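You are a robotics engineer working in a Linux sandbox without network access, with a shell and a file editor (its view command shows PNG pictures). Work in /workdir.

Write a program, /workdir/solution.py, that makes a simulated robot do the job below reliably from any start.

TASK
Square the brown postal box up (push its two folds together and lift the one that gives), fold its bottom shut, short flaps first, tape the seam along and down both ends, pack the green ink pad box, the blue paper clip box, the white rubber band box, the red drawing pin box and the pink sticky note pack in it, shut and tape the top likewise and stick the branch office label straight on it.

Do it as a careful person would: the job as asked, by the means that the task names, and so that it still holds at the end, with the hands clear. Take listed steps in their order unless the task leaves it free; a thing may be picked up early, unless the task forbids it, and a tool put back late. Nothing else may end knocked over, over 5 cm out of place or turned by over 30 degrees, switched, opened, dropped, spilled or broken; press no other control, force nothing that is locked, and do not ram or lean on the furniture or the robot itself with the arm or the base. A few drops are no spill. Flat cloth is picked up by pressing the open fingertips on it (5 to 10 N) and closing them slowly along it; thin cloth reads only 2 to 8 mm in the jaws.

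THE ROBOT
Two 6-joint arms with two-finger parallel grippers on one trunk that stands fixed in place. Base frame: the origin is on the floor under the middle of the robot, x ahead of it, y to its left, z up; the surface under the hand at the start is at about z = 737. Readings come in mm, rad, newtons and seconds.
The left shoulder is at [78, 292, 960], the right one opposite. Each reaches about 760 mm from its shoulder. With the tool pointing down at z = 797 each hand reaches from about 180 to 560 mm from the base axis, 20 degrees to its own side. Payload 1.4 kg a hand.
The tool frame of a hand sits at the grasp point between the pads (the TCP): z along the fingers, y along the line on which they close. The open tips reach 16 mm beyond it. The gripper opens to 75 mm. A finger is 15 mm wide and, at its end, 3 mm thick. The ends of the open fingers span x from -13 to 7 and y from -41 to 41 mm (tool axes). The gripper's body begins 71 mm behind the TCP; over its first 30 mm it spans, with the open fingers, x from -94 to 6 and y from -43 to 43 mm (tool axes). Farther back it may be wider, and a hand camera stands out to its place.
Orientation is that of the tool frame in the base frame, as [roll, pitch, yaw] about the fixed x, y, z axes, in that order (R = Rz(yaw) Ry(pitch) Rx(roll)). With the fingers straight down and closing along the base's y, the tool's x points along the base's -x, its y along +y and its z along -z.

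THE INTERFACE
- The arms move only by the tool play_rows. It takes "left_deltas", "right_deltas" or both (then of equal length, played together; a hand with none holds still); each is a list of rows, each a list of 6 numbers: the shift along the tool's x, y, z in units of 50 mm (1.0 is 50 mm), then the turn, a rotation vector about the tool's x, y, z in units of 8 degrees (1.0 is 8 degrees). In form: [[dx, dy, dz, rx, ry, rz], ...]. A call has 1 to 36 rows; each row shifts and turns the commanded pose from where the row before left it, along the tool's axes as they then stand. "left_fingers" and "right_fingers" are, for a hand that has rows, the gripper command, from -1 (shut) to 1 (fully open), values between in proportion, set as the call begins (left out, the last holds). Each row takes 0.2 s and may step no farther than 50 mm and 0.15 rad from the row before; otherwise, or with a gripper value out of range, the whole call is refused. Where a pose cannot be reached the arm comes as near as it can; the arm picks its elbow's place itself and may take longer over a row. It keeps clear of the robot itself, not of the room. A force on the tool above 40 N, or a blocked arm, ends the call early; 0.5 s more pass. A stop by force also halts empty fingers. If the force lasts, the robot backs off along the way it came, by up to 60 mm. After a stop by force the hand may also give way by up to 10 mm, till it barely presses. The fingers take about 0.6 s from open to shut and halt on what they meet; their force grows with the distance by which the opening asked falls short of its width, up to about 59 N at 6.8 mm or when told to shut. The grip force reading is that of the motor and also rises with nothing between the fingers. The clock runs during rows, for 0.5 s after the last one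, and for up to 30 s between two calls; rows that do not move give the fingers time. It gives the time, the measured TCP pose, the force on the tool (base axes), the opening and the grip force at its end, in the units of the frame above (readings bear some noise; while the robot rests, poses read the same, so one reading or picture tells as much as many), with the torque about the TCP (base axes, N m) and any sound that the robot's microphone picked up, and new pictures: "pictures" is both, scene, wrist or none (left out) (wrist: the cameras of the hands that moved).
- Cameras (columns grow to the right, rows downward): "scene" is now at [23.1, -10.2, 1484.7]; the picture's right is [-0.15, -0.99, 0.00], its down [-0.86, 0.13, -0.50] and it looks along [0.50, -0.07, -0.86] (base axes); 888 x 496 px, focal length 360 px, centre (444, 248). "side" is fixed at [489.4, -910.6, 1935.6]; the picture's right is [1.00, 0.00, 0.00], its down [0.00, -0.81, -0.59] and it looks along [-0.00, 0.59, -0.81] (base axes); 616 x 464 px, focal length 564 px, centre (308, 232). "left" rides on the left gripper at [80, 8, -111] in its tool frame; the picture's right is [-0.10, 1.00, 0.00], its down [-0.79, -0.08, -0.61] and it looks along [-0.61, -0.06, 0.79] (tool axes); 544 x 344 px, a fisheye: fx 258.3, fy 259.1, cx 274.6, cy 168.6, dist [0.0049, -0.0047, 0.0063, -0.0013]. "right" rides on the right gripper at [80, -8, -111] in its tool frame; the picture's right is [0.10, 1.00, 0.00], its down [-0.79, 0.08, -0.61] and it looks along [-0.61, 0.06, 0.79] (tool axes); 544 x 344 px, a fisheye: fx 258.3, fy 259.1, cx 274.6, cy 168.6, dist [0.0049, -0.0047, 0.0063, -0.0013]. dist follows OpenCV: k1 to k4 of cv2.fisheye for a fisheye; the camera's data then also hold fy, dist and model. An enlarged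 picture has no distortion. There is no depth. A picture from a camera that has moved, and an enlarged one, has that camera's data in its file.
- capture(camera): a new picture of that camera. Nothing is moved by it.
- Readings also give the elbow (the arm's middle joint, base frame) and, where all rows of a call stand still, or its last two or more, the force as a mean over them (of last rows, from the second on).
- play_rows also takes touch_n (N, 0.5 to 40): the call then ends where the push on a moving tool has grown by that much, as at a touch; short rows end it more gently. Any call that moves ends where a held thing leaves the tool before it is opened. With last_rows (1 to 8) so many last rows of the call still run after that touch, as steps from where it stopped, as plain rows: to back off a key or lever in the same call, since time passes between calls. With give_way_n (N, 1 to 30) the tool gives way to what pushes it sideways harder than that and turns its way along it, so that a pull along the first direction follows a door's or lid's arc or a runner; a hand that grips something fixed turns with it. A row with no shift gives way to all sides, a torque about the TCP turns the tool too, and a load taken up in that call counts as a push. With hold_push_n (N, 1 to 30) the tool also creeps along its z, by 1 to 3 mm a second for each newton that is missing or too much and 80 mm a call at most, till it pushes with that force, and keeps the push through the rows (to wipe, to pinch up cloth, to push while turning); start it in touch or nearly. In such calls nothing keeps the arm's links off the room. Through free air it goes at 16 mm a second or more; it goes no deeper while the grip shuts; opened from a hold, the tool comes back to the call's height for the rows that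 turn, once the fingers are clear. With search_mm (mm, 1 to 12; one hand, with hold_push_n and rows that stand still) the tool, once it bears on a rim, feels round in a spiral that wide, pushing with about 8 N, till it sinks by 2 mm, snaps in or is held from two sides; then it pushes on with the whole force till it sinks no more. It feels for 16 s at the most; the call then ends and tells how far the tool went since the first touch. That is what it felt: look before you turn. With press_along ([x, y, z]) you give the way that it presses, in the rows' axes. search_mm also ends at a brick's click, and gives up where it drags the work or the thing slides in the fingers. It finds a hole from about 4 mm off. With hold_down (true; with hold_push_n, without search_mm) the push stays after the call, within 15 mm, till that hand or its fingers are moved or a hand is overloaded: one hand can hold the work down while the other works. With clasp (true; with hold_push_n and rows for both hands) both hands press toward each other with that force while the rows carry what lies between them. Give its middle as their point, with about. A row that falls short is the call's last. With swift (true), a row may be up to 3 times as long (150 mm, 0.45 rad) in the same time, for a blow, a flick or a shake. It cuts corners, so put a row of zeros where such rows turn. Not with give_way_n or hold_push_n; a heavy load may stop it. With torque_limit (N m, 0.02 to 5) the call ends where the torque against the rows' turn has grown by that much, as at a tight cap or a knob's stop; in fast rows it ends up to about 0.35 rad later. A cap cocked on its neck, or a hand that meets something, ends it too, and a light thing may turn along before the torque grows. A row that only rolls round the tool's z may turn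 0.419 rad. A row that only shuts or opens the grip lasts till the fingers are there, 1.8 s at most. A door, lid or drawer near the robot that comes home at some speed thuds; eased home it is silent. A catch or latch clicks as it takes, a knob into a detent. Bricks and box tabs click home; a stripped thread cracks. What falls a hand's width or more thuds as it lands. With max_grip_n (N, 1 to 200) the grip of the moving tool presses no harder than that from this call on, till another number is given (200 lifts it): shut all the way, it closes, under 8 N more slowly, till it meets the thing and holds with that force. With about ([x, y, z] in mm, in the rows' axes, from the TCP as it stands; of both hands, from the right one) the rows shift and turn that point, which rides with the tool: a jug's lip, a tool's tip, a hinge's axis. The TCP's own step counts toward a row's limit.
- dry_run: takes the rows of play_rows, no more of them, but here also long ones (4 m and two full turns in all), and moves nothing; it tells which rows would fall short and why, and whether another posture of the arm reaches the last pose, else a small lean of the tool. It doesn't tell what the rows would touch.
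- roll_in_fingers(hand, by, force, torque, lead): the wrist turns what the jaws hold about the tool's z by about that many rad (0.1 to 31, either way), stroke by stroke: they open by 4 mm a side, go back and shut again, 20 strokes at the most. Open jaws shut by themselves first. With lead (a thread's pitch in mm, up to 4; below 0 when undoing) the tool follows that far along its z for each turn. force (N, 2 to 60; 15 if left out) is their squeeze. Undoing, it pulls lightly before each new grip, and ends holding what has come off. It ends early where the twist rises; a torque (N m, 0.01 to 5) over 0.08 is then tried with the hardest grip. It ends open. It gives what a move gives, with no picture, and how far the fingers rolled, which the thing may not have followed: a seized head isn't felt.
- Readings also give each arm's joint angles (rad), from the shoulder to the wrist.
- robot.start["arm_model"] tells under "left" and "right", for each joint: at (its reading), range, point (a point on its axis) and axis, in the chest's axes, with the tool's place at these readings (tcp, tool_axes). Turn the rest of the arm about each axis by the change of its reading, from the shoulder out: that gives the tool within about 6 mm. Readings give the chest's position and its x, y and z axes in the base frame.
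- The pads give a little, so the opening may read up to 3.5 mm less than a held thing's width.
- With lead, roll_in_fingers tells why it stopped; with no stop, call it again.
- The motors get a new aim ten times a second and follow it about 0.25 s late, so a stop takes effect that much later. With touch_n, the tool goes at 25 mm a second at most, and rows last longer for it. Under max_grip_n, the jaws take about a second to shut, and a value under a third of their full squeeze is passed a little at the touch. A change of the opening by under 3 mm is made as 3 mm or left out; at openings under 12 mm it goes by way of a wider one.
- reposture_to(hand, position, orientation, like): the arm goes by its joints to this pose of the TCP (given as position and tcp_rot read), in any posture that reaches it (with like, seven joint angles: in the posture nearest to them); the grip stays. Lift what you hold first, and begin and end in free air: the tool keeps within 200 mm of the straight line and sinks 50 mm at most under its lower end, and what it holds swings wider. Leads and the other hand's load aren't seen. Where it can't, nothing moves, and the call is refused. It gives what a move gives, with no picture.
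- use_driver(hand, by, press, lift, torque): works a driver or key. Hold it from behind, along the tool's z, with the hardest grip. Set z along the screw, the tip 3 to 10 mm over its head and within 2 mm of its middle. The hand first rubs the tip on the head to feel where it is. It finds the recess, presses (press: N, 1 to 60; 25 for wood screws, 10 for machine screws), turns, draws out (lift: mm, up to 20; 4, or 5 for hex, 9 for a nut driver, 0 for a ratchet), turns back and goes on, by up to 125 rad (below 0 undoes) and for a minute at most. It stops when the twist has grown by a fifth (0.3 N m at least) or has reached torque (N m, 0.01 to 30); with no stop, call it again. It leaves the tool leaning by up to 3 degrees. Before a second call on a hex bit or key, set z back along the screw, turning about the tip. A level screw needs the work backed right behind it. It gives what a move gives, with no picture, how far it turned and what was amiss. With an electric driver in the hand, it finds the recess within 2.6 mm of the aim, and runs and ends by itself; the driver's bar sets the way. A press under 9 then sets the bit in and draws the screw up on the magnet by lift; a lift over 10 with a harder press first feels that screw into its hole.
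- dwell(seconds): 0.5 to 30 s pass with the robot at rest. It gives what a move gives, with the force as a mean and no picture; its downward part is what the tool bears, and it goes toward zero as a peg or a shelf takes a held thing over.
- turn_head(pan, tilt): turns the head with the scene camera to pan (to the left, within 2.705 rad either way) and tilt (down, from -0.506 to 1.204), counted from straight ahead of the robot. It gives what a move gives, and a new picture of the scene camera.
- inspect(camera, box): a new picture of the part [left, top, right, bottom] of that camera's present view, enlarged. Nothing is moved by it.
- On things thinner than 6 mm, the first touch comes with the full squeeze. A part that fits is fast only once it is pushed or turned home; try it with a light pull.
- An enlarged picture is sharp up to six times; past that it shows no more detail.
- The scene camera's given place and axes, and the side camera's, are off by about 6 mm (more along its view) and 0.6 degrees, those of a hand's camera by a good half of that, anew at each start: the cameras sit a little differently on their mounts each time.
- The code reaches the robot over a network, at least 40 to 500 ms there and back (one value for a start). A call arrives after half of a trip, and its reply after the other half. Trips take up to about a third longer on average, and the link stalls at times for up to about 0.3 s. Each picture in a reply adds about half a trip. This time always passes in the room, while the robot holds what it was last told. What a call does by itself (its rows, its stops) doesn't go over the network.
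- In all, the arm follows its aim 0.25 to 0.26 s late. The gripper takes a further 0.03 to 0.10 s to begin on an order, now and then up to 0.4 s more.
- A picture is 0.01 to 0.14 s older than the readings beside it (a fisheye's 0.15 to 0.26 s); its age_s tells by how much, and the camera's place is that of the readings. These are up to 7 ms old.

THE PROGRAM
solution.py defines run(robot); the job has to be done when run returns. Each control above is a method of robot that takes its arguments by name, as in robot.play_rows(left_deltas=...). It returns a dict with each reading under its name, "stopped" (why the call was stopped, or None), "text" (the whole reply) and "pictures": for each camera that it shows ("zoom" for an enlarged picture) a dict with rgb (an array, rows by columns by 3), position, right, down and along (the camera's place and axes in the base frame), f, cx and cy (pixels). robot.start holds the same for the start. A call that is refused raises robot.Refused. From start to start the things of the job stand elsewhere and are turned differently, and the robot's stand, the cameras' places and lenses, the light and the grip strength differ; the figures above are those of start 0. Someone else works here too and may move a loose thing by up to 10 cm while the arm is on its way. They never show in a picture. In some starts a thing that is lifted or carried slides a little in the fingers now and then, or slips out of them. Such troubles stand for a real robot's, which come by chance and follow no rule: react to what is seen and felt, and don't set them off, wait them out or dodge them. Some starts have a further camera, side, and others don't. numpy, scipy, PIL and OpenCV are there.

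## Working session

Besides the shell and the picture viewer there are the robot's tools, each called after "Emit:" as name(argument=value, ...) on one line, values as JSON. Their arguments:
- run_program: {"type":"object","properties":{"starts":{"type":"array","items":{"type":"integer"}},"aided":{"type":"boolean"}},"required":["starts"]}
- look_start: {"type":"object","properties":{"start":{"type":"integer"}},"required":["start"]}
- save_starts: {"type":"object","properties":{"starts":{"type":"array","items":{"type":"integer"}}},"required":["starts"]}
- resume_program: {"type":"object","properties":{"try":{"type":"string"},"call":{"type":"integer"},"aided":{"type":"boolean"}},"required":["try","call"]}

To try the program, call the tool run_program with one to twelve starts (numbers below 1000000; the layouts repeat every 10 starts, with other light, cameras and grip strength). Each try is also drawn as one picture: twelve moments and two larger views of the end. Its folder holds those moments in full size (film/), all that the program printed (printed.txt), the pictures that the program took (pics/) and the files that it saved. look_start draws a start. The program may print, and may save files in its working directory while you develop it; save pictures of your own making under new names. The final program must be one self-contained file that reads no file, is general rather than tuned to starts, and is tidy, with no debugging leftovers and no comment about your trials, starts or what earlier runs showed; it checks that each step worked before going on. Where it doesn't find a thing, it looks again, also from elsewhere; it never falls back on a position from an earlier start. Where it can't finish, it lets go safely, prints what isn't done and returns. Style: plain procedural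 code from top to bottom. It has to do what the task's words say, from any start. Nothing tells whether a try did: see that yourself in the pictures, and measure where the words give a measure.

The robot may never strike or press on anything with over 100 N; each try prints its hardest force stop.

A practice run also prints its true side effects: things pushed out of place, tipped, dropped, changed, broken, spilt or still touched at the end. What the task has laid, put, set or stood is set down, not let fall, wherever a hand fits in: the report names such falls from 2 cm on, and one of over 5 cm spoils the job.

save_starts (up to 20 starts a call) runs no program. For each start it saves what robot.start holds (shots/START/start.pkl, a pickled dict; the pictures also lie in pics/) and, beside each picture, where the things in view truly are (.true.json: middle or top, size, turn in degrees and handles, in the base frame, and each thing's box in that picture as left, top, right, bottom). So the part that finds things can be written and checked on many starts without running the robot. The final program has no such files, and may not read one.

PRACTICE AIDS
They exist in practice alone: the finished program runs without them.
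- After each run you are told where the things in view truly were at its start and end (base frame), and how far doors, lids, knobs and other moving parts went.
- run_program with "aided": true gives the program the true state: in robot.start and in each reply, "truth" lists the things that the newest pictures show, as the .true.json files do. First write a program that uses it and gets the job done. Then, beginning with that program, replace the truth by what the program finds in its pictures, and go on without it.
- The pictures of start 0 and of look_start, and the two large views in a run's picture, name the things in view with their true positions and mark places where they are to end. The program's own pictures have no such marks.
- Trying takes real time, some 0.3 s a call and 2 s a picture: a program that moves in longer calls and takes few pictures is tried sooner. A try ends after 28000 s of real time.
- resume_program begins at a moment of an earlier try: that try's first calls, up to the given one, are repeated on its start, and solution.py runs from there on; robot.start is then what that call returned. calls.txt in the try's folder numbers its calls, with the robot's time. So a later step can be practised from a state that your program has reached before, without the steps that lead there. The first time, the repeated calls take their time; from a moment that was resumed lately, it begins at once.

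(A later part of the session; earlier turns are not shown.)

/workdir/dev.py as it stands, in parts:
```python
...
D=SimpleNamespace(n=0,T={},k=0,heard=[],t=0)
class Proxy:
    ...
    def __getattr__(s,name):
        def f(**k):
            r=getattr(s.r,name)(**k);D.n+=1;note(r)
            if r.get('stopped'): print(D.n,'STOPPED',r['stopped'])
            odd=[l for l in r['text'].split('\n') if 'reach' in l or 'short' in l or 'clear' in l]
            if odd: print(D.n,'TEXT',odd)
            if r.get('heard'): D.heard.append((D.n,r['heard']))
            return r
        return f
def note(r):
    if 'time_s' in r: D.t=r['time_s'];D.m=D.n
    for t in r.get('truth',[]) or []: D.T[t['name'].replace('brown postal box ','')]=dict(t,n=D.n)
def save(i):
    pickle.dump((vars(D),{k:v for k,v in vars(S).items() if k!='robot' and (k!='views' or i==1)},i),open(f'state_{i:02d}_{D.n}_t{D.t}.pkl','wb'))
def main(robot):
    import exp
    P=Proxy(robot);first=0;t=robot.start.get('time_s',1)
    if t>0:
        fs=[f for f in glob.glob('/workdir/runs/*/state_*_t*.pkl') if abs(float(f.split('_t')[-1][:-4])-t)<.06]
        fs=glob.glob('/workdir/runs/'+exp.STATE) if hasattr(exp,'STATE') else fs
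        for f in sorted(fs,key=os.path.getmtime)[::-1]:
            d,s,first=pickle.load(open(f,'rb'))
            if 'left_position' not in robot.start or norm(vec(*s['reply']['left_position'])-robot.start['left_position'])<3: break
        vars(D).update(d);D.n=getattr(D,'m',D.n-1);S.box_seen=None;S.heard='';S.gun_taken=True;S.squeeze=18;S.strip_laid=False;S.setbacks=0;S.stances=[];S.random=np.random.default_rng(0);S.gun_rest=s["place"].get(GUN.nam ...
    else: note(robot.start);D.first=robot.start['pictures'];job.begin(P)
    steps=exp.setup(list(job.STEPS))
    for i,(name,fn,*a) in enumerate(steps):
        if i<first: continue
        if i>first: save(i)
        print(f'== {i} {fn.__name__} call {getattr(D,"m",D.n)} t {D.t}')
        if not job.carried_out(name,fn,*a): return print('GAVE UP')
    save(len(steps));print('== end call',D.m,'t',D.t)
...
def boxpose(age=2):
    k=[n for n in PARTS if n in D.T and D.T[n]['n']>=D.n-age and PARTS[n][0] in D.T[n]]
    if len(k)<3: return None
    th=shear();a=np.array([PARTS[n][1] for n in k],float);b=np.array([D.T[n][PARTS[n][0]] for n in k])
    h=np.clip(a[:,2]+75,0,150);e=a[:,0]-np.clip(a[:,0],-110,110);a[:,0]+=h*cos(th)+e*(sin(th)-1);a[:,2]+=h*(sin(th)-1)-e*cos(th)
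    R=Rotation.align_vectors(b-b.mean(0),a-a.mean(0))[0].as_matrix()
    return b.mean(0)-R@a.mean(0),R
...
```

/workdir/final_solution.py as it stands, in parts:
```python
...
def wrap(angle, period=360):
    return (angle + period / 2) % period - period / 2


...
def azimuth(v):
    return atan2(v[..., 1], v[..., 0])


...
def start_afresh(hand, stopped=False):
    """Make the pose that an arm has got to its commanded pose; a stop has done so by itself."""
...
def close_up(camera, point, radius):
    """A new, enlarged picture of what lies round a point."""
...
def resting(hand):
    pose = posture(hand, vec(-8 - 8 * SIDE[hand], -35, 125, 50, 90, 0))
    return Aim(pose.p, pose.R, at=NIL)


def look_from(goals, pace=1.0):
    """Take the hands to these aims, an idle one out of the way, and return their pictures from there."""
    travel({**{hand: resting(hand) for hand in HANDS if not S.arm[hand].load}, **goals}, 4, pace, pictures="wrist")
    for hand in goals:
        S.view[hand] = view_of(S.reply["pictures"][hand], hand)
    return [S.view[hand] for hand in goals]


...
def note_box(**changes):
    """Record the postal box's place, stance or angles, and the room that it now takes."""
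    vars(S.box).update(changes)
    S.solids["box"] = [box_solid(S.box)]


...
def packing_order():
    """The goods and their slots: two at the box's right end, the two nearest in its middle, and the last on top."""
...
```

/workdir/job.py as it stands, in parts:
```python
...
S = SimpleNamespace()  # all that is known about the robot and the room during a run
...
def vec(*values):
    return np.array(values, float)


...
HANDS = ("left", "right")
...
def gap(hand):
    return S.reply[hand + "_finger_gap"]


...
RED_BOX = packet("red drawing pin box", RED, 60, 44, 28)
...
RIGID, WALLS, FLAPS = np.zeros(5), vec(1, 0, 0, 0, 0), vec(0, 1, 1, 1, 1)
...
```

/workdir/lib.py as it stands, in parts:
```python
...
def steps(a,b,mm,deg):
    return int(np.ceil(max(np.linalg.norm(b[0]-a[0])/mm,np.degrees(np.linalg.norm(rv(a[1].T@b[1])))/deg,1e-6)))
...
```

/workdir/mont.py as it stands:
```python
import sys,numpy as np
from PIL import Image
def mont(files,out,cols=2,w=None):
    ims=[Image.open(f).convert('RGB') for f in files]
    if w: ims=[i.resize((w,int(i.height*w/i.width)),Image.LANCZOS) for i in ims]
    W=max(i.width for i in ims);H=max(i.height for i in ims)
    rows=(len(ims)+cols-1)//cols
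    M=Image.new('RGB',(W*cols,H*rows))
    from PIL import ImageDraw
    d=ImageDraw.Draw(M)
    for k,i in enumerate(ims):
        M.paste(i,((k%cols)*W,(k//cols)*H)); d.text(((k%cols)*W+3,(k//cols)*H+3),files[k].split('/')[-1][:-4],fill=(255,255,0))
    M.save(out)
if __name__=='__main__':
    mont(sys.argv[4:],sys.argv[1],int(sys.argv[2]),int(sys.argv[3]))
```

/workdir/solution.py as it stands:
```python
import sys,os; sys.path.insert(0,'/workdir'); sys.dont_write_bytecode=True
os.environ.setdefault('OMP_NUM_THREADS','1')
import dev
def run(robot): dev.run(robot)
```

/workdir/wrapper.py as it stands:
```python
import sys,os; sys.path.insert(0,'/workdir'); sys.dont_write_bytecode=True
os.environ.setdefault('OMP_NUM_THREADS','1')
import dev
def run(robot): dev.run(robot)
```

```bash
cd /workdir && grep -v find runs/138_start206/out.txt | cut -c1-200; ls runs/138_start206 | tr '\n' ' '; diff <(head -45 runs/138_start206/calls.txt) <(head -45 runs/137_start206/calls.txt) | head -8; grep -h " alone \| over " runs/136*/out.txt runs/12*/out.txt | cut -c1-120 | head -60
```

```text
== 0 survey call 0 t 0.0
   box [448  31   3   2   0   0   0   0] moved [-29  -4   3] q 0.16  14    true [ 4.5 -2.2  2.9] yaw+0.2 w=2
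== 1 square_up call 14 t 47.1
   box [449  30   3   2   0   0   0   0] moved [ 1 -1  0] q 0.20  16    true [ 4.  -1.3  2.8] yaw+0.1 w=2
   box [448  31   3   2   0   0   0   0] moved [-1  1  0] q 0.18  18    true [ 5.2 -2.4  2.8] yaw+0.1 w=2
   rise [-0.5 -0.3]
   offset span 367.4 [-0.3 -0.   0.5] [-3.2  8.8 -0.8] [-1.6  6.3 -0.4]
   height 90.6 span 149.7 [-6.8  7.8  3.5] [-0.2 12.8 -4.3]
34 35 [7.6 9.5 2.9] yaw-2.6 w=36 | l[ 2  4 -1]F[  1 -15  -2] r[-7  8  4]F[ 0 13 -4] 
37 98 [  5.9 -65.9   4.7] yaw+1.2 w=95 | l[-8 12 -8]F[ 1 -5 -1] r[4 7 6]F[ -1   1 -11] 
39 alone [ 6.1 17.6  2.7] yaw+1.1 w=94 | r[4 7 6]F[ -1   1 -12] 
40 STOPPED stopped in row 12 (right hand): the force on the tool passed its limit at 40 N (the readings are from after the stop); the commanded pose is now the measured one
Trouble with squaring the box up: stopped in row 12 (right hand): the force on the tool passed its limit at 40 N (the readings are from after the stop); the commanded pose is now the measured one.
41   in square_up fold_past_square move play
42 trouble [  3.6 -16.1   2.4] yaw+1.8 w=135 | 
   box [452 -67   4  86   0   0   0   0] moved [ -1 -16   1] q 0.25  46    true [ 4.5 -0.4  3.1] yaw+0.3 w=85
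== 2 stand_up call 45 t 128.0
   box [451 -68   4  86   0   0   0   0] moved [-1 -1  0] q 0.30  49    true [5.  0.2 3. ] yaw+0.2 w=85
53 raised [-19.3  71.8  46.9] yaw-1.1 w=82 | l[5 0 2]F[-1  0 -2] 
   box [423  -6   2  82   0   0   0   0] moved [7 0 0] q 0.26  57    true [4.9 9.5 3.1] yaw+0.5 w=82
== end call 56 t 159.8
034_35.png 037_98.png 039_alone.png 042_trouble.png 053_raised.png calls.txt exp.txt film film.png fit_014.pkl fit_016.pkl fit_018.pkl fit_046.pkl fit_049.pkl fit_057.pkl job.txt out.txt pics printed.txt solution.py state_01_14_t47.1.pkl state_02_46_t128.0.pkl state_03_57_t159.8.pkl 17,45c17,45
< 17 85.1 s play_rows
< 18 85.3 s inspect
< 19 88.2 s play_rows
< 20 89.3 s play_rows
< 21 90.3 s play_rows
< 22 91.4 s play_rows
< 23 93.2 s play_rows
36 alone [10.4 12.6 -1.6] yaw+0.9 w=96 | r[-2  7  6]F[ -1   1 -11] 
38 over [  7.4 -28.3  -1.6] yaw+1.6 w=135 | r[  0 -22   2]F[  2   5 -20] 
39 alone [-4.8 13.4  2.6] yaw+3.7 w=98 | r[2 7 5]F[  0   0 -10] 
41 over [-8.1  1.5  2.4] yaw+2.5 w=135 | r[-21 -42 -47]F[  0   3 -14] 
38 alone [ 4.4 24.3  2.6] yaw+1.3 w=97 | r[-9 11  5]F[  0   0 -11] 
40 over [ 0.9 -3.3  2.7] yaw+2.3 w=135 | r[-12 -11   0]F[  4   3 -18] 
39 alone [10.9 24.5  0.8] yaw-1.6 w=95 | r[-1  5  6]F[  0   1 -11] 
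41 over [  8.9 -17.9   0.9] yaw-2.1 w=135 | r[  0 -21   2]F[  1   7 -22] 
37 alone [ 9.6 23.8  1.6] yaw-1.2 w=94 | r[3 4 5]F[  0   1 -11] 
39 over [  7.6 -12.2   1.5] yaw-0.4 w=135 | r[ -5 -12   0]F[  2   4 -20] 
63 alone [ 3.9 15.9 -1.6] yaw+2.4 w=94 | r[5 4 5]F[  0   2 -13] 
65 over [  1.5 -28.5  -1.6] yaw+2.1 w=135 | r[-11 -20  -2]F[  3  11 -26] 
39 alone [-4.3 22.3  1.6] yaw+0.7 w=95 | r[4 5 7]F[ -1   0 -11] 
41 over [ -5.7 -17.7   1.7] yaw-0.4 w=135 | r[ -6 -17   1]F[  3   8 -24] 
79 alone [10.8 25.7  1.5] yaw-1.5 w=93 | r[ 0  8 10]F[ -2   0 -12] 
81 over [  2.1 -16.9   1.2] yaw-1.8 w=135 | r[  3 -16   4]F[  2   4 -19] 
38 alone [ 6.1 19.   1.3] yaw+0.9 w=94 | r[4 7 6]F[  0   1 -11] 
40 over [  3.6 -16.8   1. ] yaw+1.3 w=135 | r[ -6 -12   1]F[  1   3 -20] 
37 alone [ 3.1 34.3  3.9] yaw-1.3 w=93 | r[2 7 6]F[  0   1 -12] 
39 over [-0.8 -3.7  4. ] yaw-1.2 w=135 | r[ -6 -11   1]F[  1   3 -20] 
39 alone [-4.3 25.4  0.1] yaw+0.8 w=95 | r[-2  6  7]F[  0   0 -11] 
41 over [ -5.2 -11.5   0.1] yaw+2.3 w=135 | r[ -8 -15   2]F[  3   7 -23] 
42 alone [6.8 6.4 1.3] yaw+2.0 w=95 | r[-3  7  7]F[ -1   1 -12] 
44 over [  0.6 -36.3   1.6] yaw+2.2 w=135 | r[  0 -23   2]F[  3   6 -21] 
38 alone [-4.8 14.7  2.3] yaw+2.4 w=97 | r[2 6 5]F[ -1   0 -10] 
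39 alone [-0.4 20.4  2.6] yaw+2.0 w=97 | r[-9 10  6]F[  0   1 -12] 
41 over [-3.5 -9.1  2.7] yaw+2.8 w=135 | r[-12 -13   0]F[  4   4 -19] 
38 alone [12.4 21.8  1. ] yaw-2.6 w=95 | r[-1  5  6]F[ -1   1 -12] 
40 over [  9.8 -19.8   0.8] yaw-3.2 w=135 | r[  0 -21   1]F[  1   7 -21] 
56 alone [ 6.1 48.5  2.3] yaw+2.9 w=84 | r[3 2 7]F[ -1   1 -11] 
58 over [4.1 3.2 1.9] yaw+3.2 w=135 | r[-2 -1  2]F[  2   0 -19] 
39 alone [ 9.8 12.8 -1.7] yaw+2.0 w=96 | r[-1  7  6]F[ -1   1 -11] 
41 over [  7.7 -27.7  -1.4] yaw+2.5 w=135 | r[ -1 -21   2]F[  2   5 -20] 
37 alone [ 5.8 29.4  1.5] yaw+2.9 w=94 | r[3 4 6]F[  0   1 -11] 
39 over [ 6.5 -9.5  1.4] yaw+4.4 w=135 | r[ -4 -15   0]F[  3   6 -21] 
39 alone [-3.9 22.6  0.4] yaw-0.7 w=95 | r[1 6 7]F[  0   1 -11] 
41 over [ -7.3 -15.6   0.2] yaw-2.0 w=135 | r[ -7 -15   2]F[  2   7 -23] 
64 alone [6.9 9.8 1.3] yaw+2.1 w=94 | r[-2  6  6]F[ -1   1 -12] 
66 over [  2.3 -32.7   1.4] yaw+1.3 w=135 | r[ -1 -21   1]F[  3   5 -21] 
78 alone [ 3.  27.8  1.3] yaw+1.3 w=96 | r[-10   9   6]F[  0   1 -12] 
39 alone [13.9 22.7  2.5] yaw-2.4 w=95 | r[-1  5  6]F[  0   1 -11] 
39 alone [ 5.  24.1  1.7] yaw-0.7 w=94 | r[2 4 6]F[ -1   0 -11] 
41 over [  2.2 -15.1   1.8] yaw+0.2 w=135 | r[ -7 -17  -1]F[  3   7 -22] 
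82 alone [ 4.9 26.4  0.2] yaw-1.1 w=94 | r[3 7 7]F[ -1   1 -12] 
39 alone [ 5.8 21.5  2.4] yaw+1.0 w=94 | r[0 8 7]F[  0   0 -11] 
39 alone [ 0.1 31.7  4.4] yaw-0.4 w=94 | r[1 8 6]F[  0   1 -12] 
39 alone [13.  12.9 -0.9] yaw+0.1 w=96 | r[1 6 7]F[ -1   1 -12] 
41 over [  8.4 -28.6  -1. ] yaw+0.5 w=135 | r[  3 -23   3]F[  2   5 -20] 
39 alone [-3.1 14.4  4. ] yaw+3.4 w=98 | r[0 7 6]F[ -1  -1 -10] 
41 over [ -0.6 -15.5   3.6] yaw+4.1 w=135 | r[-12 -29 -15]F[  2   6 -19] 
73 alone [ 3.6 19.1  2.7] yaw+1.7 w=94 | r[4 8 6]F[ -1   0 -11] 
79 alone [-2.1 14.8  3.3] yaw+1.2 w=95 | r[3 7 6]F[ -1   0 -12] 
81 over [ -6.6 -23.7   3. ] yaw-0.9 w=135 | r[ -6 -13   1]F[  3   7 -23] 
44 alone [9.8 9.2 2.5] yaw+2.7 w=95 | r[-3  8  7]F[ -1   1 -12] 
46 over [  4.2 -34.5   2.4] yaw+2.8 w=135 | r[  0 -24   2]F[  3   7 -21] 
```

```bash
cd /workdir && cat src/20_motion.py
```

```text
# ---------------------------------------------------------------- moving and feeling

# What a hand carries and by which grip: its weight and, in the tool's frame, its centre and the balls that cover it.
Load = namedtuple("Load", "thing grip weight centre balls")
NOTHING = Load(None, None, 0, NIL, np.zeros((0, 4)))


def read_pose(hand):
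    return vec(*S.reply[hand + "_position"]), Rotation.from_euler("xyz", S.reply[hand + "_tcp_rot"]).as_matrix()


def read_joints(hand):
    return joints_for(hand, [Aim(*read_pose(hand), at=NIL)], NO_ERROR)[0][0]


def gap(hand):
    return S.reply[hand + "_finger_gap"]


def true_joints(hand, effort=0):
    arm, q = S.arm[hand], read_joints(hand)
    return q + arm.error[0] + sag(hand, q, arm.heading, effort + load_torques(hand, posture(hand, q)))


def take_over(hand):
    """Carry on from where the arm stands, whatever it was meant to do."""
    arm = S.arm[hand]
    arm.q = true_joints(hand)
    now = posture(hand, arm.q)
    arm.aim = Aim(now.p, now.R, at=NIL)


def start_afresh(hand, stopped=False):
    """Make the pose that an arm has got to its commanded pose; a stop has done so by itself."""
    S.arm[hand].sent = Aim(*read_pose(hand), at=NIL)
    if not stopped:
        with contextlib.suppress(S.robot.Refused):
            S.reply = S.robot.reposture_to(hand=hand, position=S.reply[hand + "_position"], orientation=S.reply[hand + "_tcp_rot"])
    take_over(hand)


def feel(hand, at=None):
    """Where the tool truly is and with what force it pushes, from the lag of its motors."""
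    arm = S.arm[hand]
    at = arm.aim.at if at is None else at
    now = posture(hand, true_joints(hand))
    lag = joints_for(hand, [arm.sent], NO_ERROR)[0][0] - read_joints(hand)
    lag -= 0.8 * FRICTION * arm.heading.clip(-1, 1) + SOFTNESS * load_torques(hand, now)
    levers = torques(now, now.p + now.R @ at, np.eye(3)).T
    rows = np.vstack([levers * (SOFTNESS / FRICTION)[:, None], np.eye(3) / 20])
    force = np.linalg.lstsq(rows, np.r_[lag / FRICTION, NIL], rcond=None)[0]
    now = posture(hand, true_joints(hand, levers @ force))
    return Aim(now.p + now.R @ at, now.R, force, at)


def astray(*hands):
    """How far the hands are from their aims at the most."""
    return max(norm(feel(hand).p - S.arm[hand].aim.p) for hand in hands)


def gone_slack(hand):
    """Whether the motors bear next to nothing although they have been told to push."""
    borne = norm(vec(*S.reply[hand + "_force"]))
    return borne < 5 and min(norm(S.arm[hand].aim.force), norm(feel(hand).force)) > borne + 9


def blend(a, b, count):
    """Even steps from the aim a to the aim b."""
    swing = turn_vector(a.R.T @ b.R)
    return [Aim(a.p + (b.p - a.p) * s, a.R @ turn(swing, s), a.force + (b.force - a.force) * s, a.at + (b.at - a.at) * s, b.gap)
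            for s in np.arange(1, count + 1) / count]


def step_count(a, b, mm, deg):
    shift = norm(b.p - a.p - a.R @ (b.at - a.at))
    return int(np.ceil(max(shift / mm, norm(turn_vector(a.R.T @ b.R)) / deg, norm(b.force - a.force) / 4, 1e-6)))


def commands(hand, aims):
    """The poses to ask for so that the soft arm truly follows the aims and pushes as they say."""
    arm = S.arm[hand]
    q = joints_for(hand, aims)[0]
    headings = []
    for step in np.diff(q, axis=0, prepend=[arm.q]):
        arm.heading = arm.heading + (np.sign(step) - arm.heading) * np.minimum(1, abs(step) / 0.4)
        headings.append(arm.heading)
    arm.q, arm.aim = q[-1], aims[-1]
    poses = posture(hand, q)
    effort = torques(poses, np.array([a.p for a in aims]), np.array([a.force for a in aims])) + load_torques(hand, poses)
    q = q - arm.error[0] - sag(hand, q, headings, effort) + FRICTION * headings + SOFTNESS * effort
    poses = posture(hand, np.clip(q, JOINT_MIN + 1.5, JOINT_MAX - 1.5), NO_ERROR)
    return [Aim(p, R, at=NIL) for p, R in zip(poses.p, poses.R)]


def play(paths, **options):
    """Send one aim a row for each hand in paths; the fingers are set as the first row begins."""
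    rows, sources = {hand: [] for hand in paths}, []
    for index, goals in enumerate(zip(*[commands(hand, aims) for hand, aims in paths.items()])):
        count = max(step_count(S.arm[hand].sent, goal, 49, 8.4) for hand, goal in zip(paths, goals))
        sources += [index] * count
        for hand, goal in zip(paths, goals):
            for pose in blend(S.arm[hand].sent, goal, count):
                last, S.arm[hand].sent = S.arm[hand].sent, pose
                rows[hand].append(np.r_[(pose.p - last.p) @ last.R / 50, turn_vector(last.R.T @ pose.R) / 8].tolist())
    opening = any((aims[-1].gap or 0) > S.arm[hand].gap for hand, aims in paths.items())
    for hand, aims in paths.items():
        if aims[-1].gap is not None:
            S.arm[hand].gap = aims[-1].gap
            options[hand + "_fingers"] = float(aims[-1].gap / 37.5 - 1)
    for first in range(0, len(sources), 36):
        S.reply = S.robot.play_rows(**{hand + "_deltas": rows[hand][first:first + 36] for hand in rows}, **options)
        S.heard += str(S.reply.get("heard") or "")
        stopped, text, meant = S.reply["stopped"], S.reply["text"], {hand: S.arm[hand].aim for hand in HANDS}
        lost = [hand for hand in HANDS if stopped or hand + " hand out of reach" in text or gone_slack(hand)]
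        for hand in lost:
            start_afresh(hand, stopped and hand in paths)
        slip = re.search(r"row (\d+) \((\w+) hand\): the held thing left", stopped or "")
        if slip and not S.arm[slip[2]].load:  # a flap has merely come loose between the jaws
            whole = {hand: paths.get(hand, [meant[hand]] * (sources[-1] + 1)) for hand in HANDS}
            return play(part(whole, sources[min(first + int(slip[1]), len(sources)) - 1]), **options)
        if opening and not stopped and "short by 0.0 mm" in text and len(sources) <= 36:  # the wrist was under strain
            return play({hand: paths.get(hand, [meant[hand]])[-1:] for hand in HANDS}, **options)
        if lost:
            raise Failed(stopped) if stopped else Strayed("an arm did not follow its aim")


def move(paths, mm=25, deg=6, rest=1, **options):
    """Go straight through lists of aims, one for each hand; the hands pass their n-th aims together."""
    last, calls = {hand: S.arm[hand].aim for hand in paths}, []
    for index in range(max(map(len, paths.values()))):
        goals = {hand: aims[min(index, len(aims) - 1)] for hand, aims in paths.items()}
        count = max(step_count(last[hand], goals[hand], mm, deg) for hand in paths)
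        if not calls or any(goals[hand].gap != last[hand].gap for hand in paths):
            calls.append({hand: [] for hand in paths})
        for hand in paths:
            calls[-1][hand] += blend(last[hand], goals[hand], count)
        last = goals
    for call in calls:
        play({hand: aims + aims[-1:] * rest for hand, aims in call.items()}, **options)


def fingers(hand, opening, rows=3, **options):
    play({hand: [opened(S.arm[hand].aim, opening)] * rows}, **options)


def settle(*hands, within=1.2):
    """Nudge joints that friction has left short, till the free tools are where they are meant to be."""
    for _ in range(3):
        astray = []
        for hand in hands:
            arm, q = S.arm[hand], true_joints(hand)
            if norm(posture(hand, q).p - posture(hand, arm.q).p) > within:
                short = arm.q - q
                lead = np.sign(short) * np.maximum(np.sign(short) * (arm.heading + short / FRICTION), 0.7)
                arm.heading = np.where(abs(short) > 0.07, np.clip(lead, -2.5, 2.5), arm.heading)
                astray.append(hand)
        if not astray:
            return
        play({hand: [S.arm[hand].aim] * 2 for hand in astray})
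```

```bash
cd /workdir && cat peek.py; cat > peek.py <<'EOF'
from PIL import Image
import numpy as np
def run(robot):
    s=robot.start
    print({k:s[k] for k in s if k.endswith(('position','_force')) and 'grip' not in k and 'chest' not in k})
    for cam,box in (('side',[200,100,400,250]),('scene',[300,130,560,330])):
        try: Image.fromarray(robot.inspect(camera=cam,box=box)['pictures']['zoom']['rgb']).save(f'peek_{cam}.png')
        except Exception as e: print(e)
    for cam in ('right','left'): Image.fromarray(robot.capture(camera=cam)['pictures'][cam]['rgb']).save(f'peek_{cam}.png')
EOF
cp peek.py solution.py
```

```text
import numpy as np
from PIL import Image
def run(robot):
    print([l for l in robot.start['text'].split('\n') if l.startswith(('right_pos','right_force','left_force','heard','time')) or 'sound' in l or 'stop' in l], robot.start.get('heard'))
    p=np.array(robot.start['right_position'])-[0,-40,80]
    for c in ('scene','side','right','left'):
        try: v=robot.capture(camera=c)['pictures'][c]
        except robot.Refused: continue
        if c in('scene','side'):
            d=p-v['position'];z=d@v['along'];u=v['cx']+v['f']*(d@v['right'])/z;w=v['cy']+v['f']*(d@v['down'])/z;r=200*v['f']/z;h,W=v['rgb'].shape[:2]
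            v=robot.inspect(camera=c,box=[int(max(0,u-r)),int(max(0,w-r*.75)),int(min(W,u+r)),int(min(h,w+r*.75))])['pictures']['zoom']
        Image.fromarray(v['rgb']).save(f'peek_{c}.png')
```

Emit:
resume_program(try="137_start206", call=34)

```text
start 206: the program ran to its end; ended at 113 s after 4 calls; force stops 0; side effects: post carton right is still touched; post carton left is still touched; picture: runs/139_start206/film.png
truly, at the start (base frame, mm): green ink pad box middle [482.0, 236.0, 759.0], turned 87.0 degrees; brown postal box inside top [413.0, 27.0, 819.0], turned -87.0 degrees; blue paper clip box middle [592.0, 231.0, 761.0], turned 87.0 degrees; white rubber band box middle [418.0, 329.0, 763.0], turned 87.0 degrees; red drawing pin box middle [600.0, 321.0, 762.0], turned 87.0 degrees; pink sticky note pack middle [512.0, 325.0, 764.0], turned 87.0 degrees; branch office label middle [492.0, -503.0, 816.0], turned -90.0 degrees; brown postal box back bottom flap middle [377.0, -125.0, 751.0], turned to 0.0 degrees (shut 90.0, open 0.0); brown postal box right bottom flap middle [383.0, -160.0, 745.0], turned to -0.0 degrees (shut 90.0, open 0.0); brown postal box back wall middle [461.0, -120.0, 751.0], turned to 178.0 degrees (shut 90.0, open 0.0); brown postal box front bottom flap middle [369.0, 25.0, 742.0], turned to 0.0 degrees (shut 90.0, open 0.0); brown postal box right wall middle [463.0, -156.0, 745.0], turned to 2.0 degrees (shut 90.0, open 0.0); brown postal box left bottom flap middle [371.0, 60.0, 749.0], turned to 0.0 degrees (shut 90.0, open 0.0); brown postal box left wall middle [451.0, 64.0, 749.0], turned to 2.0 degrees (shut 90.0, open 0.0); brown postal box back top flap middle [545.0, -116.0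, 751.0], turned to 0.0 degrees (shut 90.0, open 0.0); brown postal box right top flap middle [543.0, -151.0, 745.0], turned to -0.0 degrees (shut 90.0, open 0.0)
truly, at the end (base frame, mm): brown postal box middle [459.0, -49.0, 748.0], turned -87.0 degrees; green ink pad box middle [482.0, 236.0, 759.0], turned 87.0 degrees; brown postal box inside top [420.0, -55.0, 824.0], turned -87.0 degrees; blue paper clip box middle [592.0, 231.0, 761.0], turned 87.0 degrees; white rubber band box middle [418.0, 329.0, 763.0], turned 87.0 degrees; red drawing pin box middle [600.0, 321.0, 762.0], turned 87.0 degrees; pink sticky note pack middle [512.0, 325.0, 764.0], turned 87.0 degrees; branch office label middle [492.0, -503.0, 816.0], turned -90.0 degrees; brown postal box right wall middle [465.0, -153.0, 819.0], turned to 98.1 degrees (shut 90.0, open 0.0); brown postal box left wall middle [452.0, 70.0, 830.0], turned to 98.1 degrees (shut 90.0, open 0.0); brown postal box right bottom flap middle [385.0, -158.0, 819.0], turned to -0.0 degrees (shut 90.0, open 0.0); brown postal box left bottom flap middle [372.0, 65.0, 830.0], turned to 0.0 degrees (shut 90.0, open 0.0); brown postal box right top flap middle [545.0, -149.0, 819.0], turned to -0.0 degrees (shut 90.0, open 0.0); brown postal box left top flap middle [532.0, 74.0, 830.0], turned to 0.0 degrees (shut 90.0, open 0.0); brown postal box back wall middle [458.0, -35.0, 901.0], turned to 81.9 degrees (shut 90.0, open 0.0); brown postal box front bottom flap middle [375.0, -53.0, 748.0], turned to 0.1 degrees (shut 90.0, open 0.0)
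truly, parts that move: brown postal box back bottom flap turns from 90 (shut) to 0 (open) degrees: 0 at the start, 0 to 0 on the way, 0 at the end; brown postal box right bottom flap turns from 90 (shut) to 0 (open) degrees: -0 at the start, -0 to -0 on the way, -0 at the end; brown postal box back wall turns from 90 (shut) to 0 (open) degrees: 178 at the start, 81.7 to 178 on the way, 81.9 at the end; brown postal box front bottom flap turns from 90 (shut) to 0 (open) degrees: 0 at the start, 0 to 0.1 on the way, 0.1 at the end; brown postal box right wall turns from 90 (shut) to 0 (open) degrees: 2 at the start, 2 to 98.3 on the way, 98.1 at the end; brown postal box left bottom flap turns from 90 (shut) to 0 (open) degrees: 0 at the start, 0 to 0 on the way, 0 at the end; brown postal box left wall turns from 90 (shut) to 0 (open) degrees: 2 at the start, 2 to 98.3 on the way, 98.1 at the end; brown postal box back top flap turns from 90 (shut) to 0 (open) degrees: 0 at the start, 0 to 0 on the way, 0 at the end
{'left_position': [430.2, 65.6, 765.3], 'left_force': [-1.9, 1.6, -0.2], 'right_position': [440.4, -162.4, 865.4], 'right_force': [0.1, -0.9, 1.5]}
```

Emit:
resume_program(try="137_start206", call=35)

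```text
start 206: the program ran to its end; ended at 116 s after 4 calls; force stops 0; side effects: post carton right is still touched; picture: runs/140_start206/film.png
truly, at the start (base frame, mm): green ink pad box middle [482.0, 236.0, 759.0], turned 87.0 degrees; brown postal box inside top [413.0, 27.0, 819.0], turned -87.0 degrees; blue paper clip box middle [592.0, 231.0, 761.0], turned 87.0 degrees; white rubber band box middle [418.0, 329.0, 763.0], turned 87.0 degrees; red drawing pin box middle [600.0, 321.0, 762.0], turned 87.0 degrees; pink sticky note pack middle [512.0, 325.0, 764.0], turned 87.0 degrees; branch office label middle [492.0, -503.0, 816.0], turned -90.0 degrees; brown postal box back bottom flap middle [377.0, -125.0, 751.0], turned to 0.0 degrees (shut 90.0, open 0.0); brown postal box right bottom flap middle [383.0, -160.0, 745.0], turned to -0.0 degrees (shut 90.0, open 0.0); brown postal box back wall middle [461.0, -120.0, 751.0], turned to 178.0 degrees (shut 90.0, open 0.0); brown postal box front bottom flap middle [369.0, 25.0, 742.0], turned to 0.0 degrees (shut 90.0, open 0.0); brown postal box right wall middle [463.0, -156.0, 745.0], turned to 2.0 degrees (shut 90.0, open 0.0); brown postal box left bottom flap middle [371.0, 60.0, 749.0], turned to 0.0 degrees (shut 90.0, open 0.0); brown postal box left wall middle [451.0, 64.0, 749.0], turned to 2.0 degrees (shut 90.0, open 0.0); brown postal box back top flap middle [545.0, -116.0, 751.0], turned to 0.0 degrees (shut 90.0, open 0.0); brown postal box right top flap middle [543.0, -151.0, 745.0], turned to -0.0 degrees (shut 90.0, open 0.0)
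truly, at the end (base frame, mm): brown postal box middle [455.0, 49.0, 742.0], turned -89.0 degrees; green ink pad box middle [482.0, 236.0, 759.0], turned 87.0 degrees; brown postal box inside top [416.0, 49.0, 819.0], turned -89.0 degrees; blue paper clip box middle [592.0, 231.0, 761.0], turned 87.0 degrees; white rubber band box middle [418.0, 329.0, 763.0], turned 87.0 degrees; red drawing pin box middle [600.0, 321.0, 762.0], turned 87.0 degrees; pink sticky note pack middle [512.0, 325.0, 764.0], turned 87.0 degrees; branch office label middle [492.0, -503.0, 816.0], turned -90.0 degrees; brown postal box right wall middle [458.0, -109.0, 801.0], turned to 51.1 degrees (shut 90.0, open 0.0); brown postal box right bottom flap middle [378.0, -110.0, 801.0], turned to 0.0 degrees (shut 90.0, open 0.0); brown postal box left wall middle [454.0, 114.0, 804.0], turned to 51.1 degrees (shut 90.0, open 0.0); brown postal box left bottom flap middle [374.0, 112.0, 804.0], turned to 0.1 degrees (shut 90.0, open 0.0); brown postal box back wall middle [457.0, -45.0, 863.0], turned to 128.9 degrees (shut 90.0, open 0.0); brown postal box right top flap middle [538.0, -108.0, 801.0], turned to -0.0 degrees (shut 90.0, open 0.0); brown postal box back bottom flap middle [373.0, -46.0, 863.0], turned to 0.0 degrees (shut 90.0, open 0.0); brown postal box left top flap middle [534.0, 115.0, 804.0], turned to 0.1 degrees (shut 90.0, open 0.0)
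truly, parts that move: brown postal box back bottom flap turns from 90 (shut) to 0 (open) degrees: 0 at the start, 0 to 0 on the way, 0 at the end; brown postal box right bottom flap turns from 90 (shut) to 0 (open) degrees: -0 at the start, -0 to -0 on the way, 0 at the end; brown postal box back wall turns from 90 (shut) to 0 (open) degrees: 178 at the start, 81.7 to 178 on the way, 128.9 at the end; brown postal box front bottom flap turns from 90 (shut) to 0 (open) degrees: 0 at the start, 0 to 0.1 on the way, 0.1 at the end; brown postal box right wall turns from 90 (shut) to 0 (open) degrees: 2 at the start, 2 to 98.3 on the way, 51.1 at the end; brown postal box left bottom flap turns from 90 (shut) to 0 (open) degrees: 0 at the start, 0 to 0.1 on the way, 0.1 at the end; brown postal box left wall turns from 90 (shut) to 0 (open) degrees: 2 at the start, 2 to 98.3 on the way, 51.1 at the end; brown postal box back top flap turns from 90 (shut) to 0 (open) degrees: 0 at the start, 0 to 0 on the way, 0 at the end
{'left_position': [433.8, 203.9, 856.5], 'left_force': [0.5, -0.9, -1.6], 'right_position': [439.8, -163.1, 864.9], 'right_force': [-0.1, -0.1, 1.1]}
```

```bash
cd /workdir && python3 mont.py v/a.png 3 520 runs/139_start206/peek_{side,scene,right}.png runs/140_start206/peek_{side,scene,right}.png runs/138_start206/03{7,9}*.png
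```

```text
(no output)
```

View /workdir/v/a.png

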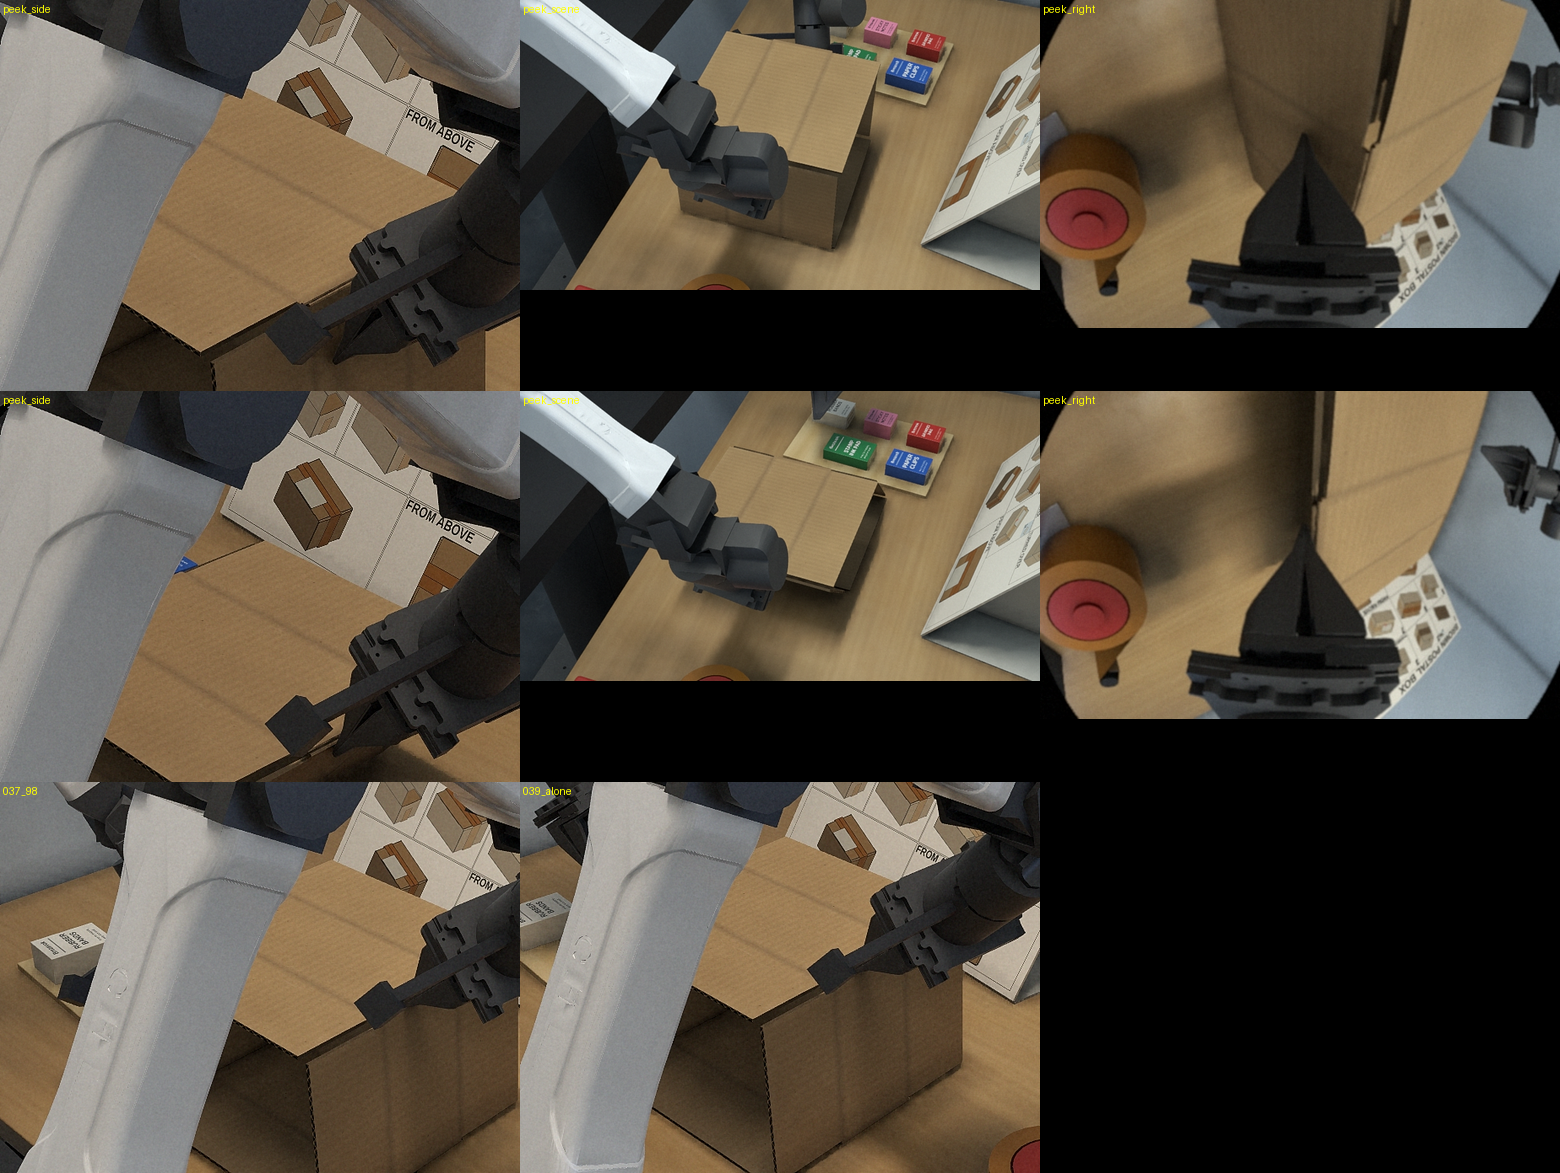

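```bash
cd /workdir && cp wrapper.py solution.py && cat > exp.py <<'EOF'
from dev import *
def setup(steps):
    return steps[:1]
EOF
grep -n "find(\|look_for(\|size_of\| note(" src/*.py | grep -v "^src/75\|^src/55"; sed -n '/^def reach_for/,/^def [a-z_]*(.*):$/p' src/*.py | head -30; sed -n '/^def put_back/,/^$/p' src/*.py; grep -n -A4 "^def shifted\|^def over(\|^def pushing\|^def part(" src/*.py | cut -d- -f3-
```

```text
src/70_tape.py:85:    place = find(LABEL, [S.view["right"], close_up("scene", last[:3], 240)], last[:3], 130)
src/70_tape.py:87:        note(LABEL, place)
src/70_tape.py:105:    note(thing, place + np.r_[pull, 0])
src/70_tape.py:111:        look_for(thing, hand)
src/70_tape.py:132:            note(thing, expected + 0.7 * (place - expected))
src/70_tape.py:160:    note(thing, place)
src/70_tape.py:195:    look_for(GUN, "right")
src/70_tape.py:307:        look_for(GUN, "right")
src/80_label.py:97:            look_for(LABEL, "right")
src/80_label.py:131:        place = find(LABEL, views, label_place(S.box)[:3], 70) if fit_box(views, RIGID) else None
def reach_for(thing, hand, grip, back):
    """Take a hand to where its way to a grip on a thing begins, and see that the thing has stayed where it was."""
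    planned = S.place[thing.name]
    for _ in range(2):
        expected = bring_in_reach(thing, hand, grip)
        if norm(expected - planned) > 20:
            raise Failed(f"the {thing.name} has been moved")
        views = look_from({hand: aim_on(expected, shifted(grip, back))})
        place, _, quality = fit(views, lambda _: np.array([thing.faces]), expected, vec(20, 20, 3, 10), 600)
        print("   stays", place - expected, "q %.2f" % quality)  # DEV
        if quality > 0.22 and norm(place - expected) < 7:
            note(thing, expected + 0.7 * (place - expected))
            break
    return aim_on(S.place[thing.name], grip)


def take_gun(grip):
def put_back(hand):
    thing, grip = S.arm[hand].load[:2]
    if grip is WORKING_GRIP:
        look_at_gun()
    place = free_place(S.gun_rest) if thing is GUN else S.place[thing.name]
    droop = max(0, -(S.arm[hand].load.balls[:, :3] @ grip.R[2]).min())
    travel({hand: over(opened(aim_on(place, grip), 0), 70 + droop)}, pace=0.7)
    set_down(hand, place)

src/10_arm.py:24:def shifted(aim, by):
    """The aim moved by a vector, without its push."""
    return aim._replace(p=aim.p + by, force=NIL)


src/10_arm.py:29:def over(aim, height=60):
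    return shifted(aim, height * Z)


src/10_arm.py:33:def pushing(aim, force):
    return aim._replace(force=force)


def opened(aim, gap):

src/30_plan.py:109:def part(paths, first, end=None):
    return {hand: aims[first:end] for hand, aims in paths.items()}


def starts(paths):
```

Emit:
run_program(starts=[204], aided=true)

```text
start 204: the program ran to its end; ended at 52 s after 14 calls; force stops 0; side effects: none; picture: runs/141_start204/film.png
truly, at the start (base frame, mm): green ink pad box middle [468.0, 528.0, 765.0], turned -76.0 degrees; brown postal box inside top [504.0, 235.0, 825.0], turned -80.0 degrees; blue paper clip box middle [361.0, 502.0, 767.0], turned -76.0 degrees; white rubber band box middle [555.0, 457.0, 769.0], turned -76.0 degrees; red drawing pin box middle [378.0, 414.0, 768.0], turned -76.0 degrees; pink sticky note pack middle [463.0, 435.0, 770.0], turned -76.0 degrees; branch office label middle [691.0, -254.0, 822.0], turned -83.0 degrees; brown postal box back bottom flap middle [485.0, 80.0, 757.0], turned to 0.0 degrees (shut 90.0, open 0.0); brown postal box right bottom flap middle [495.0, 46.0, 751.0], turned to -0.0 degrees (shut 90.0, open 0.0); brown postal box front bottom flap middle [461.0, 228.0, 748.0], turned to 0.0 degrees (shut 90.0, open 0.0); brown postal box left bottom flap middle [459.0, 263.0, 755.0], turned to 0.0 degrees (shut 90.0, open 0.0); brown postal box back wall middle [568.0, 94.0, 757.0], turned to 178.0 degrees (shut 90.0, open 0.0); goods board middle [457.0, 480.0, 750.0], turned -76.0 degrees; brown postal box left wall middle [537.0, 277.0, 755.0], turned to 2.0 degrees (shut 90.0, open 0.0); red tape gun middle [603.0, -110.0, 775.0], turned 15.0 degrees; brown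 postal box back top flap middle [651.0, 108.0, 757.0], turned to 0.0 degrees (shut 90.0, open 0.0)
truly, at the end (base frame, mm): green ink pad box middle [468.0, 528.0, 765.0], turned -76.0 degrees; brown postal box inside top [504.0, 235.0, 825.0], turned -80.0 degrees; blue paper clip box middle [361.0, 502.0, 767.0], turned -76.0 degrees; white rubber band box middle [555.0, 457.0, 769.0], turned -76.0 degrees; red drawing pin box middle [378.0, 414.0, 768.0], turned -76.0 degrees; pink sticky note pack middle [463.0, 435.0, 770.0], turned -76.0 degrees; branch office label middle [691.0, -254.0, 822.0], turned -83.0 degrees; brown postal box left bottom flap middle [459.0, 263.0, 755.0], turned to 0.0 degrees (shut 90.0, open 0.0); brown postal box front bottom flap middle [461.0, 228.0, 748.0], turned to 0.0 degrees (shut 90.0, open 0.0); brown postal box left wall middle [537.0, 277.0, 755.0], turned to 2.0 degrees (shut 90.0, open 0.0); goods board middle [457.0, 480.0, 750.0], turned -76.0 degrees; brown postal box left top flap middle [616.0, 290.0, 755.0], turned to 0.0 degrees (shut 90.0, open 0.0); brown postal box back bottom flap middle [485.0, 80.0, 757.0], turned to 0.0 degrees (shut 90.0, open 0.0); brown postal box front top flap middle [626.0, 256.0, 748.0], turned to 0.0 degrees (shut 90.0, open 0.0); brown postal box back wall middle [568.0, 94.0, 757.0], turned to 178.0 degrees (shut 90.0, open 0.0); brown postal box right bottom flap middle [495.0, 46.0, 751.0], turned to -0.0 degrees (shut 90.0, open 0.0)
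truly, parts that move: brown postal box back bottom flap turns from 90 (shut) to 0 (open) degrees: 0 at the start, 0 to 0 on the way, 0 at the end; brown postal box right bottom flap turns from 90 (shut) to 0 (open) degrees: -0 at the start, -0 to -0 on the way, -0 at the end; brown postal box front bottom flap turns from 90 (shut) to 0 (open) degrees: 0 at the start, 0 to 0 on the way, 0 at the end; brown postal box left bottom flap turns from 90 (shut) to 0 (open) degrees: 0 at the start, 0 to 0 on the way, 0 at the end; brown postal box back wall turns from 90 (shut) to 0 (open) degrees: 178 at the start, 178 to 178 on the way, 178 at the end; brown postal box left wall turns from 90 (shut) to 0 (open) degrees: 2 at the start, 2 to 2 on the way, 2 at the end; brown postal box back top flap turns from 90 (shut) to 0 (open) degrees: 0 at the start, 0 to 0 on the way, 0 at the end; brown postal box front top flap turns from 90 (shut) to 0 (open) degrees: 0 at the start, 0 to 0 on the way, 0 at the end
```

```bash
cd /workdir && cat >> dev.py <<'EOF'
def adopt(**box):
    """take up a moment of an unaided try"""
    S.reply=S.robot.start;note(S.reply)
    for h in HANDS: S.arm[h].gap=gap(h);start_afresh(h)
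    look_from({h:resting(h) for h in HANDS});close_up('scene',S.home[:3],400)
    c,R=boxpose(3);note_box(place=vec(*c[:2],S.table,wrap(azimuth(R[:,0])+90,180)),**box);print('adopted',S.box)
_find=job.find
def find(thing,views,*a,**k):
    r=_find(thing,views,*a,**k)
    if getattr(D,'keep',0): D.keep+=1;pickle.dump((thing.name,views,a,k,copy.deepcopy(D.T),S.box,S.solids),open(f'find_{D.keep:02d}.pkl','wb'))
    return r
job.find=find
EOF
sed -i 's/^def note(r):/def jot(r):/; s/;note(r)$/;jot(r)/; s/else: note(robot.start)/else: jot(robot.start)/; s/;note(S.reply)/;jot(S.reply)/' dev.py && grep -n "note(\|jot(" dev.py | cut -c1-120; cat > exp.py <<'EOF'
from dev import *
STATE='141_start204/state_01*'
def setup(steps):
    D.patience=6
    def take_up():
        adopt(lying=False,lower_flaps=90,angles=90*WALLS)
        S.packing=packing_order();print([g.name for g,_ in S.packing])
        for g,_ in S.packing[:3]: S.solids.pop(g.name);S.place[g.name]=S.box.place
        del S.packing[:3];S.solids.pop(RED_BOX.name);S.place[RED_BOX.name]=np.r_[S.robot.start['left_position'][:2],S.table,0];print(S.place[RED_BOX.name]);D.keep=1
    return steps[:1]+[('t',take_up)]+steps[14:16]
EOF
```

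```text
12:            r=getattr(s.r,name)(**k);D.n+=1;jot(r)
19:def jot(r):
34:    else: jot(robot.start);D.first=robot.start['pictures'];job.begin(P)
96:    S.reply=S.robot.start;jot(S.reply)
```

Emit:
resume_program(try="137_start204", call=312, aided=true)

```text
start 204: the program ran to its end; ended at 1029 s after 42 calls; force stops 0; side effects: none; picture: runs/142_start204/film.png
truly, at the start (base frame, mm): green ink pad box middle [468.0, 528.0, 765.0], turned -76.0 degrees; brown postal box inside top [504.0, 235.0, 825.0], turned -80.0 degrees; blue paper clip box middle [361.0, 502.0, 767.0], turned -76.0 degrees; white rubber band box middle [555.0, 457.0, 769.0], turned -76.0 degrees; red drawing pin box middle [378.0, 414.0, 768.0], turned -76.0 degrees; pink sticky note pack middle [463.0, 435.0, 770.0], turned -76.0 degrees; branch office label middle [691.0, -254.0, 822.0], turned -83.0 degrees; brown postal box back bottom flap middle [485.0, 80.0, 757.0], turned to 0.0 degrees (shut 90.0, open 0.0); brown postal box right bottom flap middle [495.0, 46.0, 751.0], turned to -0.0 degrees (shut 90.0, open 0.0); brown postal box front bottom flap middle [461.0, 228.0, 748.0], turned to 0.0 degrees (shut 90.0, open 0.0); brown postal box left bottom flap middle [459.0, 263.0, 755.0], turned to 0.0 degrees (shut 90.0, open 0.0); brown postal box back wall middle [568.0, 94.0, 757.0], turned to 178.0 degrees (shut 90.0, open 0.0); goods board middle [457.0, 480.0, 750.0], turned -76.0 degrees; brown postal box left wall middle [537.0, 277.0, 755.0], turned to 2.0 degrees (shut 90.0, open 0.0); red tape gun middle [603.0, -110.0, 775.0], turned 15.0 degrees; brown postal box back top flap middle [651.0, 108.0, 757.0], turned to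 0.0 degrees (shut 90.0, open 0.0)
truly, at the end (base frame, mm): brown postal box middle [536.0, 206.0, 794.0], turned -37.0 degrees; green ink pad box middle [547.0, 131.0, 795.0], turned -127.0 degrees; brown postal box inside top [490.0, 144.0, 754.0], turned -37.0 degrees; blue paper clip box middle [469.0, 118.0, 765.0], turned -125.0 degrees; white rubber band box middle [560.0, 129.0, 769.0], turned -127.0 degrees; red drawing pin box middle [444.0, 466.0, 776.0], turned -111.0 degrees; pink sticky note pack middle [524.0, 75.0, 770.0], turned -126.0 degrees; branch office label middle [691.0, -254.0, 822.0], turned -83.0 degrees; brown postal box left top flap middle [401.0, 211.0, 874.0], turned to 0.0 degrees (shut 90.0, open 0.0); brown postal box back top flap middle [444.0, 82.0, 878.0], turned to 0.0 degrees (shut 90.0, open 0.0); brown postal box front top flap middle [536.0, 206.0, 878.0], turned to 0.1 degrees (shut 90.0, open 0.0); brown postal box left wall middle [401.0, 211.0, 794.0], turned to 89.5 degrees (shut 90.0, open 0.0); brown postal box back wall middle [444.0, 82.0, 794.0], turned to 90.5 degrees (shut 90.0, open 0.0); brown postal box right top flap middle [580.0, 77.0, 874.0], turned to -0.3 degrees (shut 90.0, open 0.0); brown postal box left bottom flap middle [431.0, 188.0, 752.0], turned to 89.8 degrees (shut 90.0, open 0.0); brown postal box back bottom flap middle [467.0, 113.0, 748.0], turned to 90.1 degrees (shut 90.0, open 0.0)
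truly, parts that move: brown postal box back bottom flap turns from 90 (shut) to 0 (open) degrees: 0 at the start, -12.5 to 90.2 on the way, 90.1 at the end; brown postal box right bottom flap turns from 90 (shut) to 0 (open) degrees: -0 at the start, -0 to 108.8 on the way, 89.8 at the end; brown postal box front bottom flap turns from 90 (shut) to 0 (open) degrees: 0 at the start, -0.9 to 90.3 on the way, 90.1 at the end; brown postal box left bottom flap turns from 90 (shut) to 0 (open) degrees: 0 at the start, 0 to 114.7 on the way, 89.8 at the end; brown postal box back wall turns from 90 (shut) to 0 (open) degrees: 178 at the start, 45 to 178 on the way, 90.5 at the end; brown postal box left wall turns from 90 (shut) to 0 (open) degrees: 2 at the start, 2 to 135 on the way, 89.5 at the end; brown postal box back top flap turns from 90 (shut) to 0 (open) degrees: 0 at the start, -6.5 to 2.6 on the way, 0 at the end; brown postal box front top flap turns from 90 (shut) to 0 (open) degrees: 0 at the start, 0 to 3.5 on the way, 0.1 at the end
```

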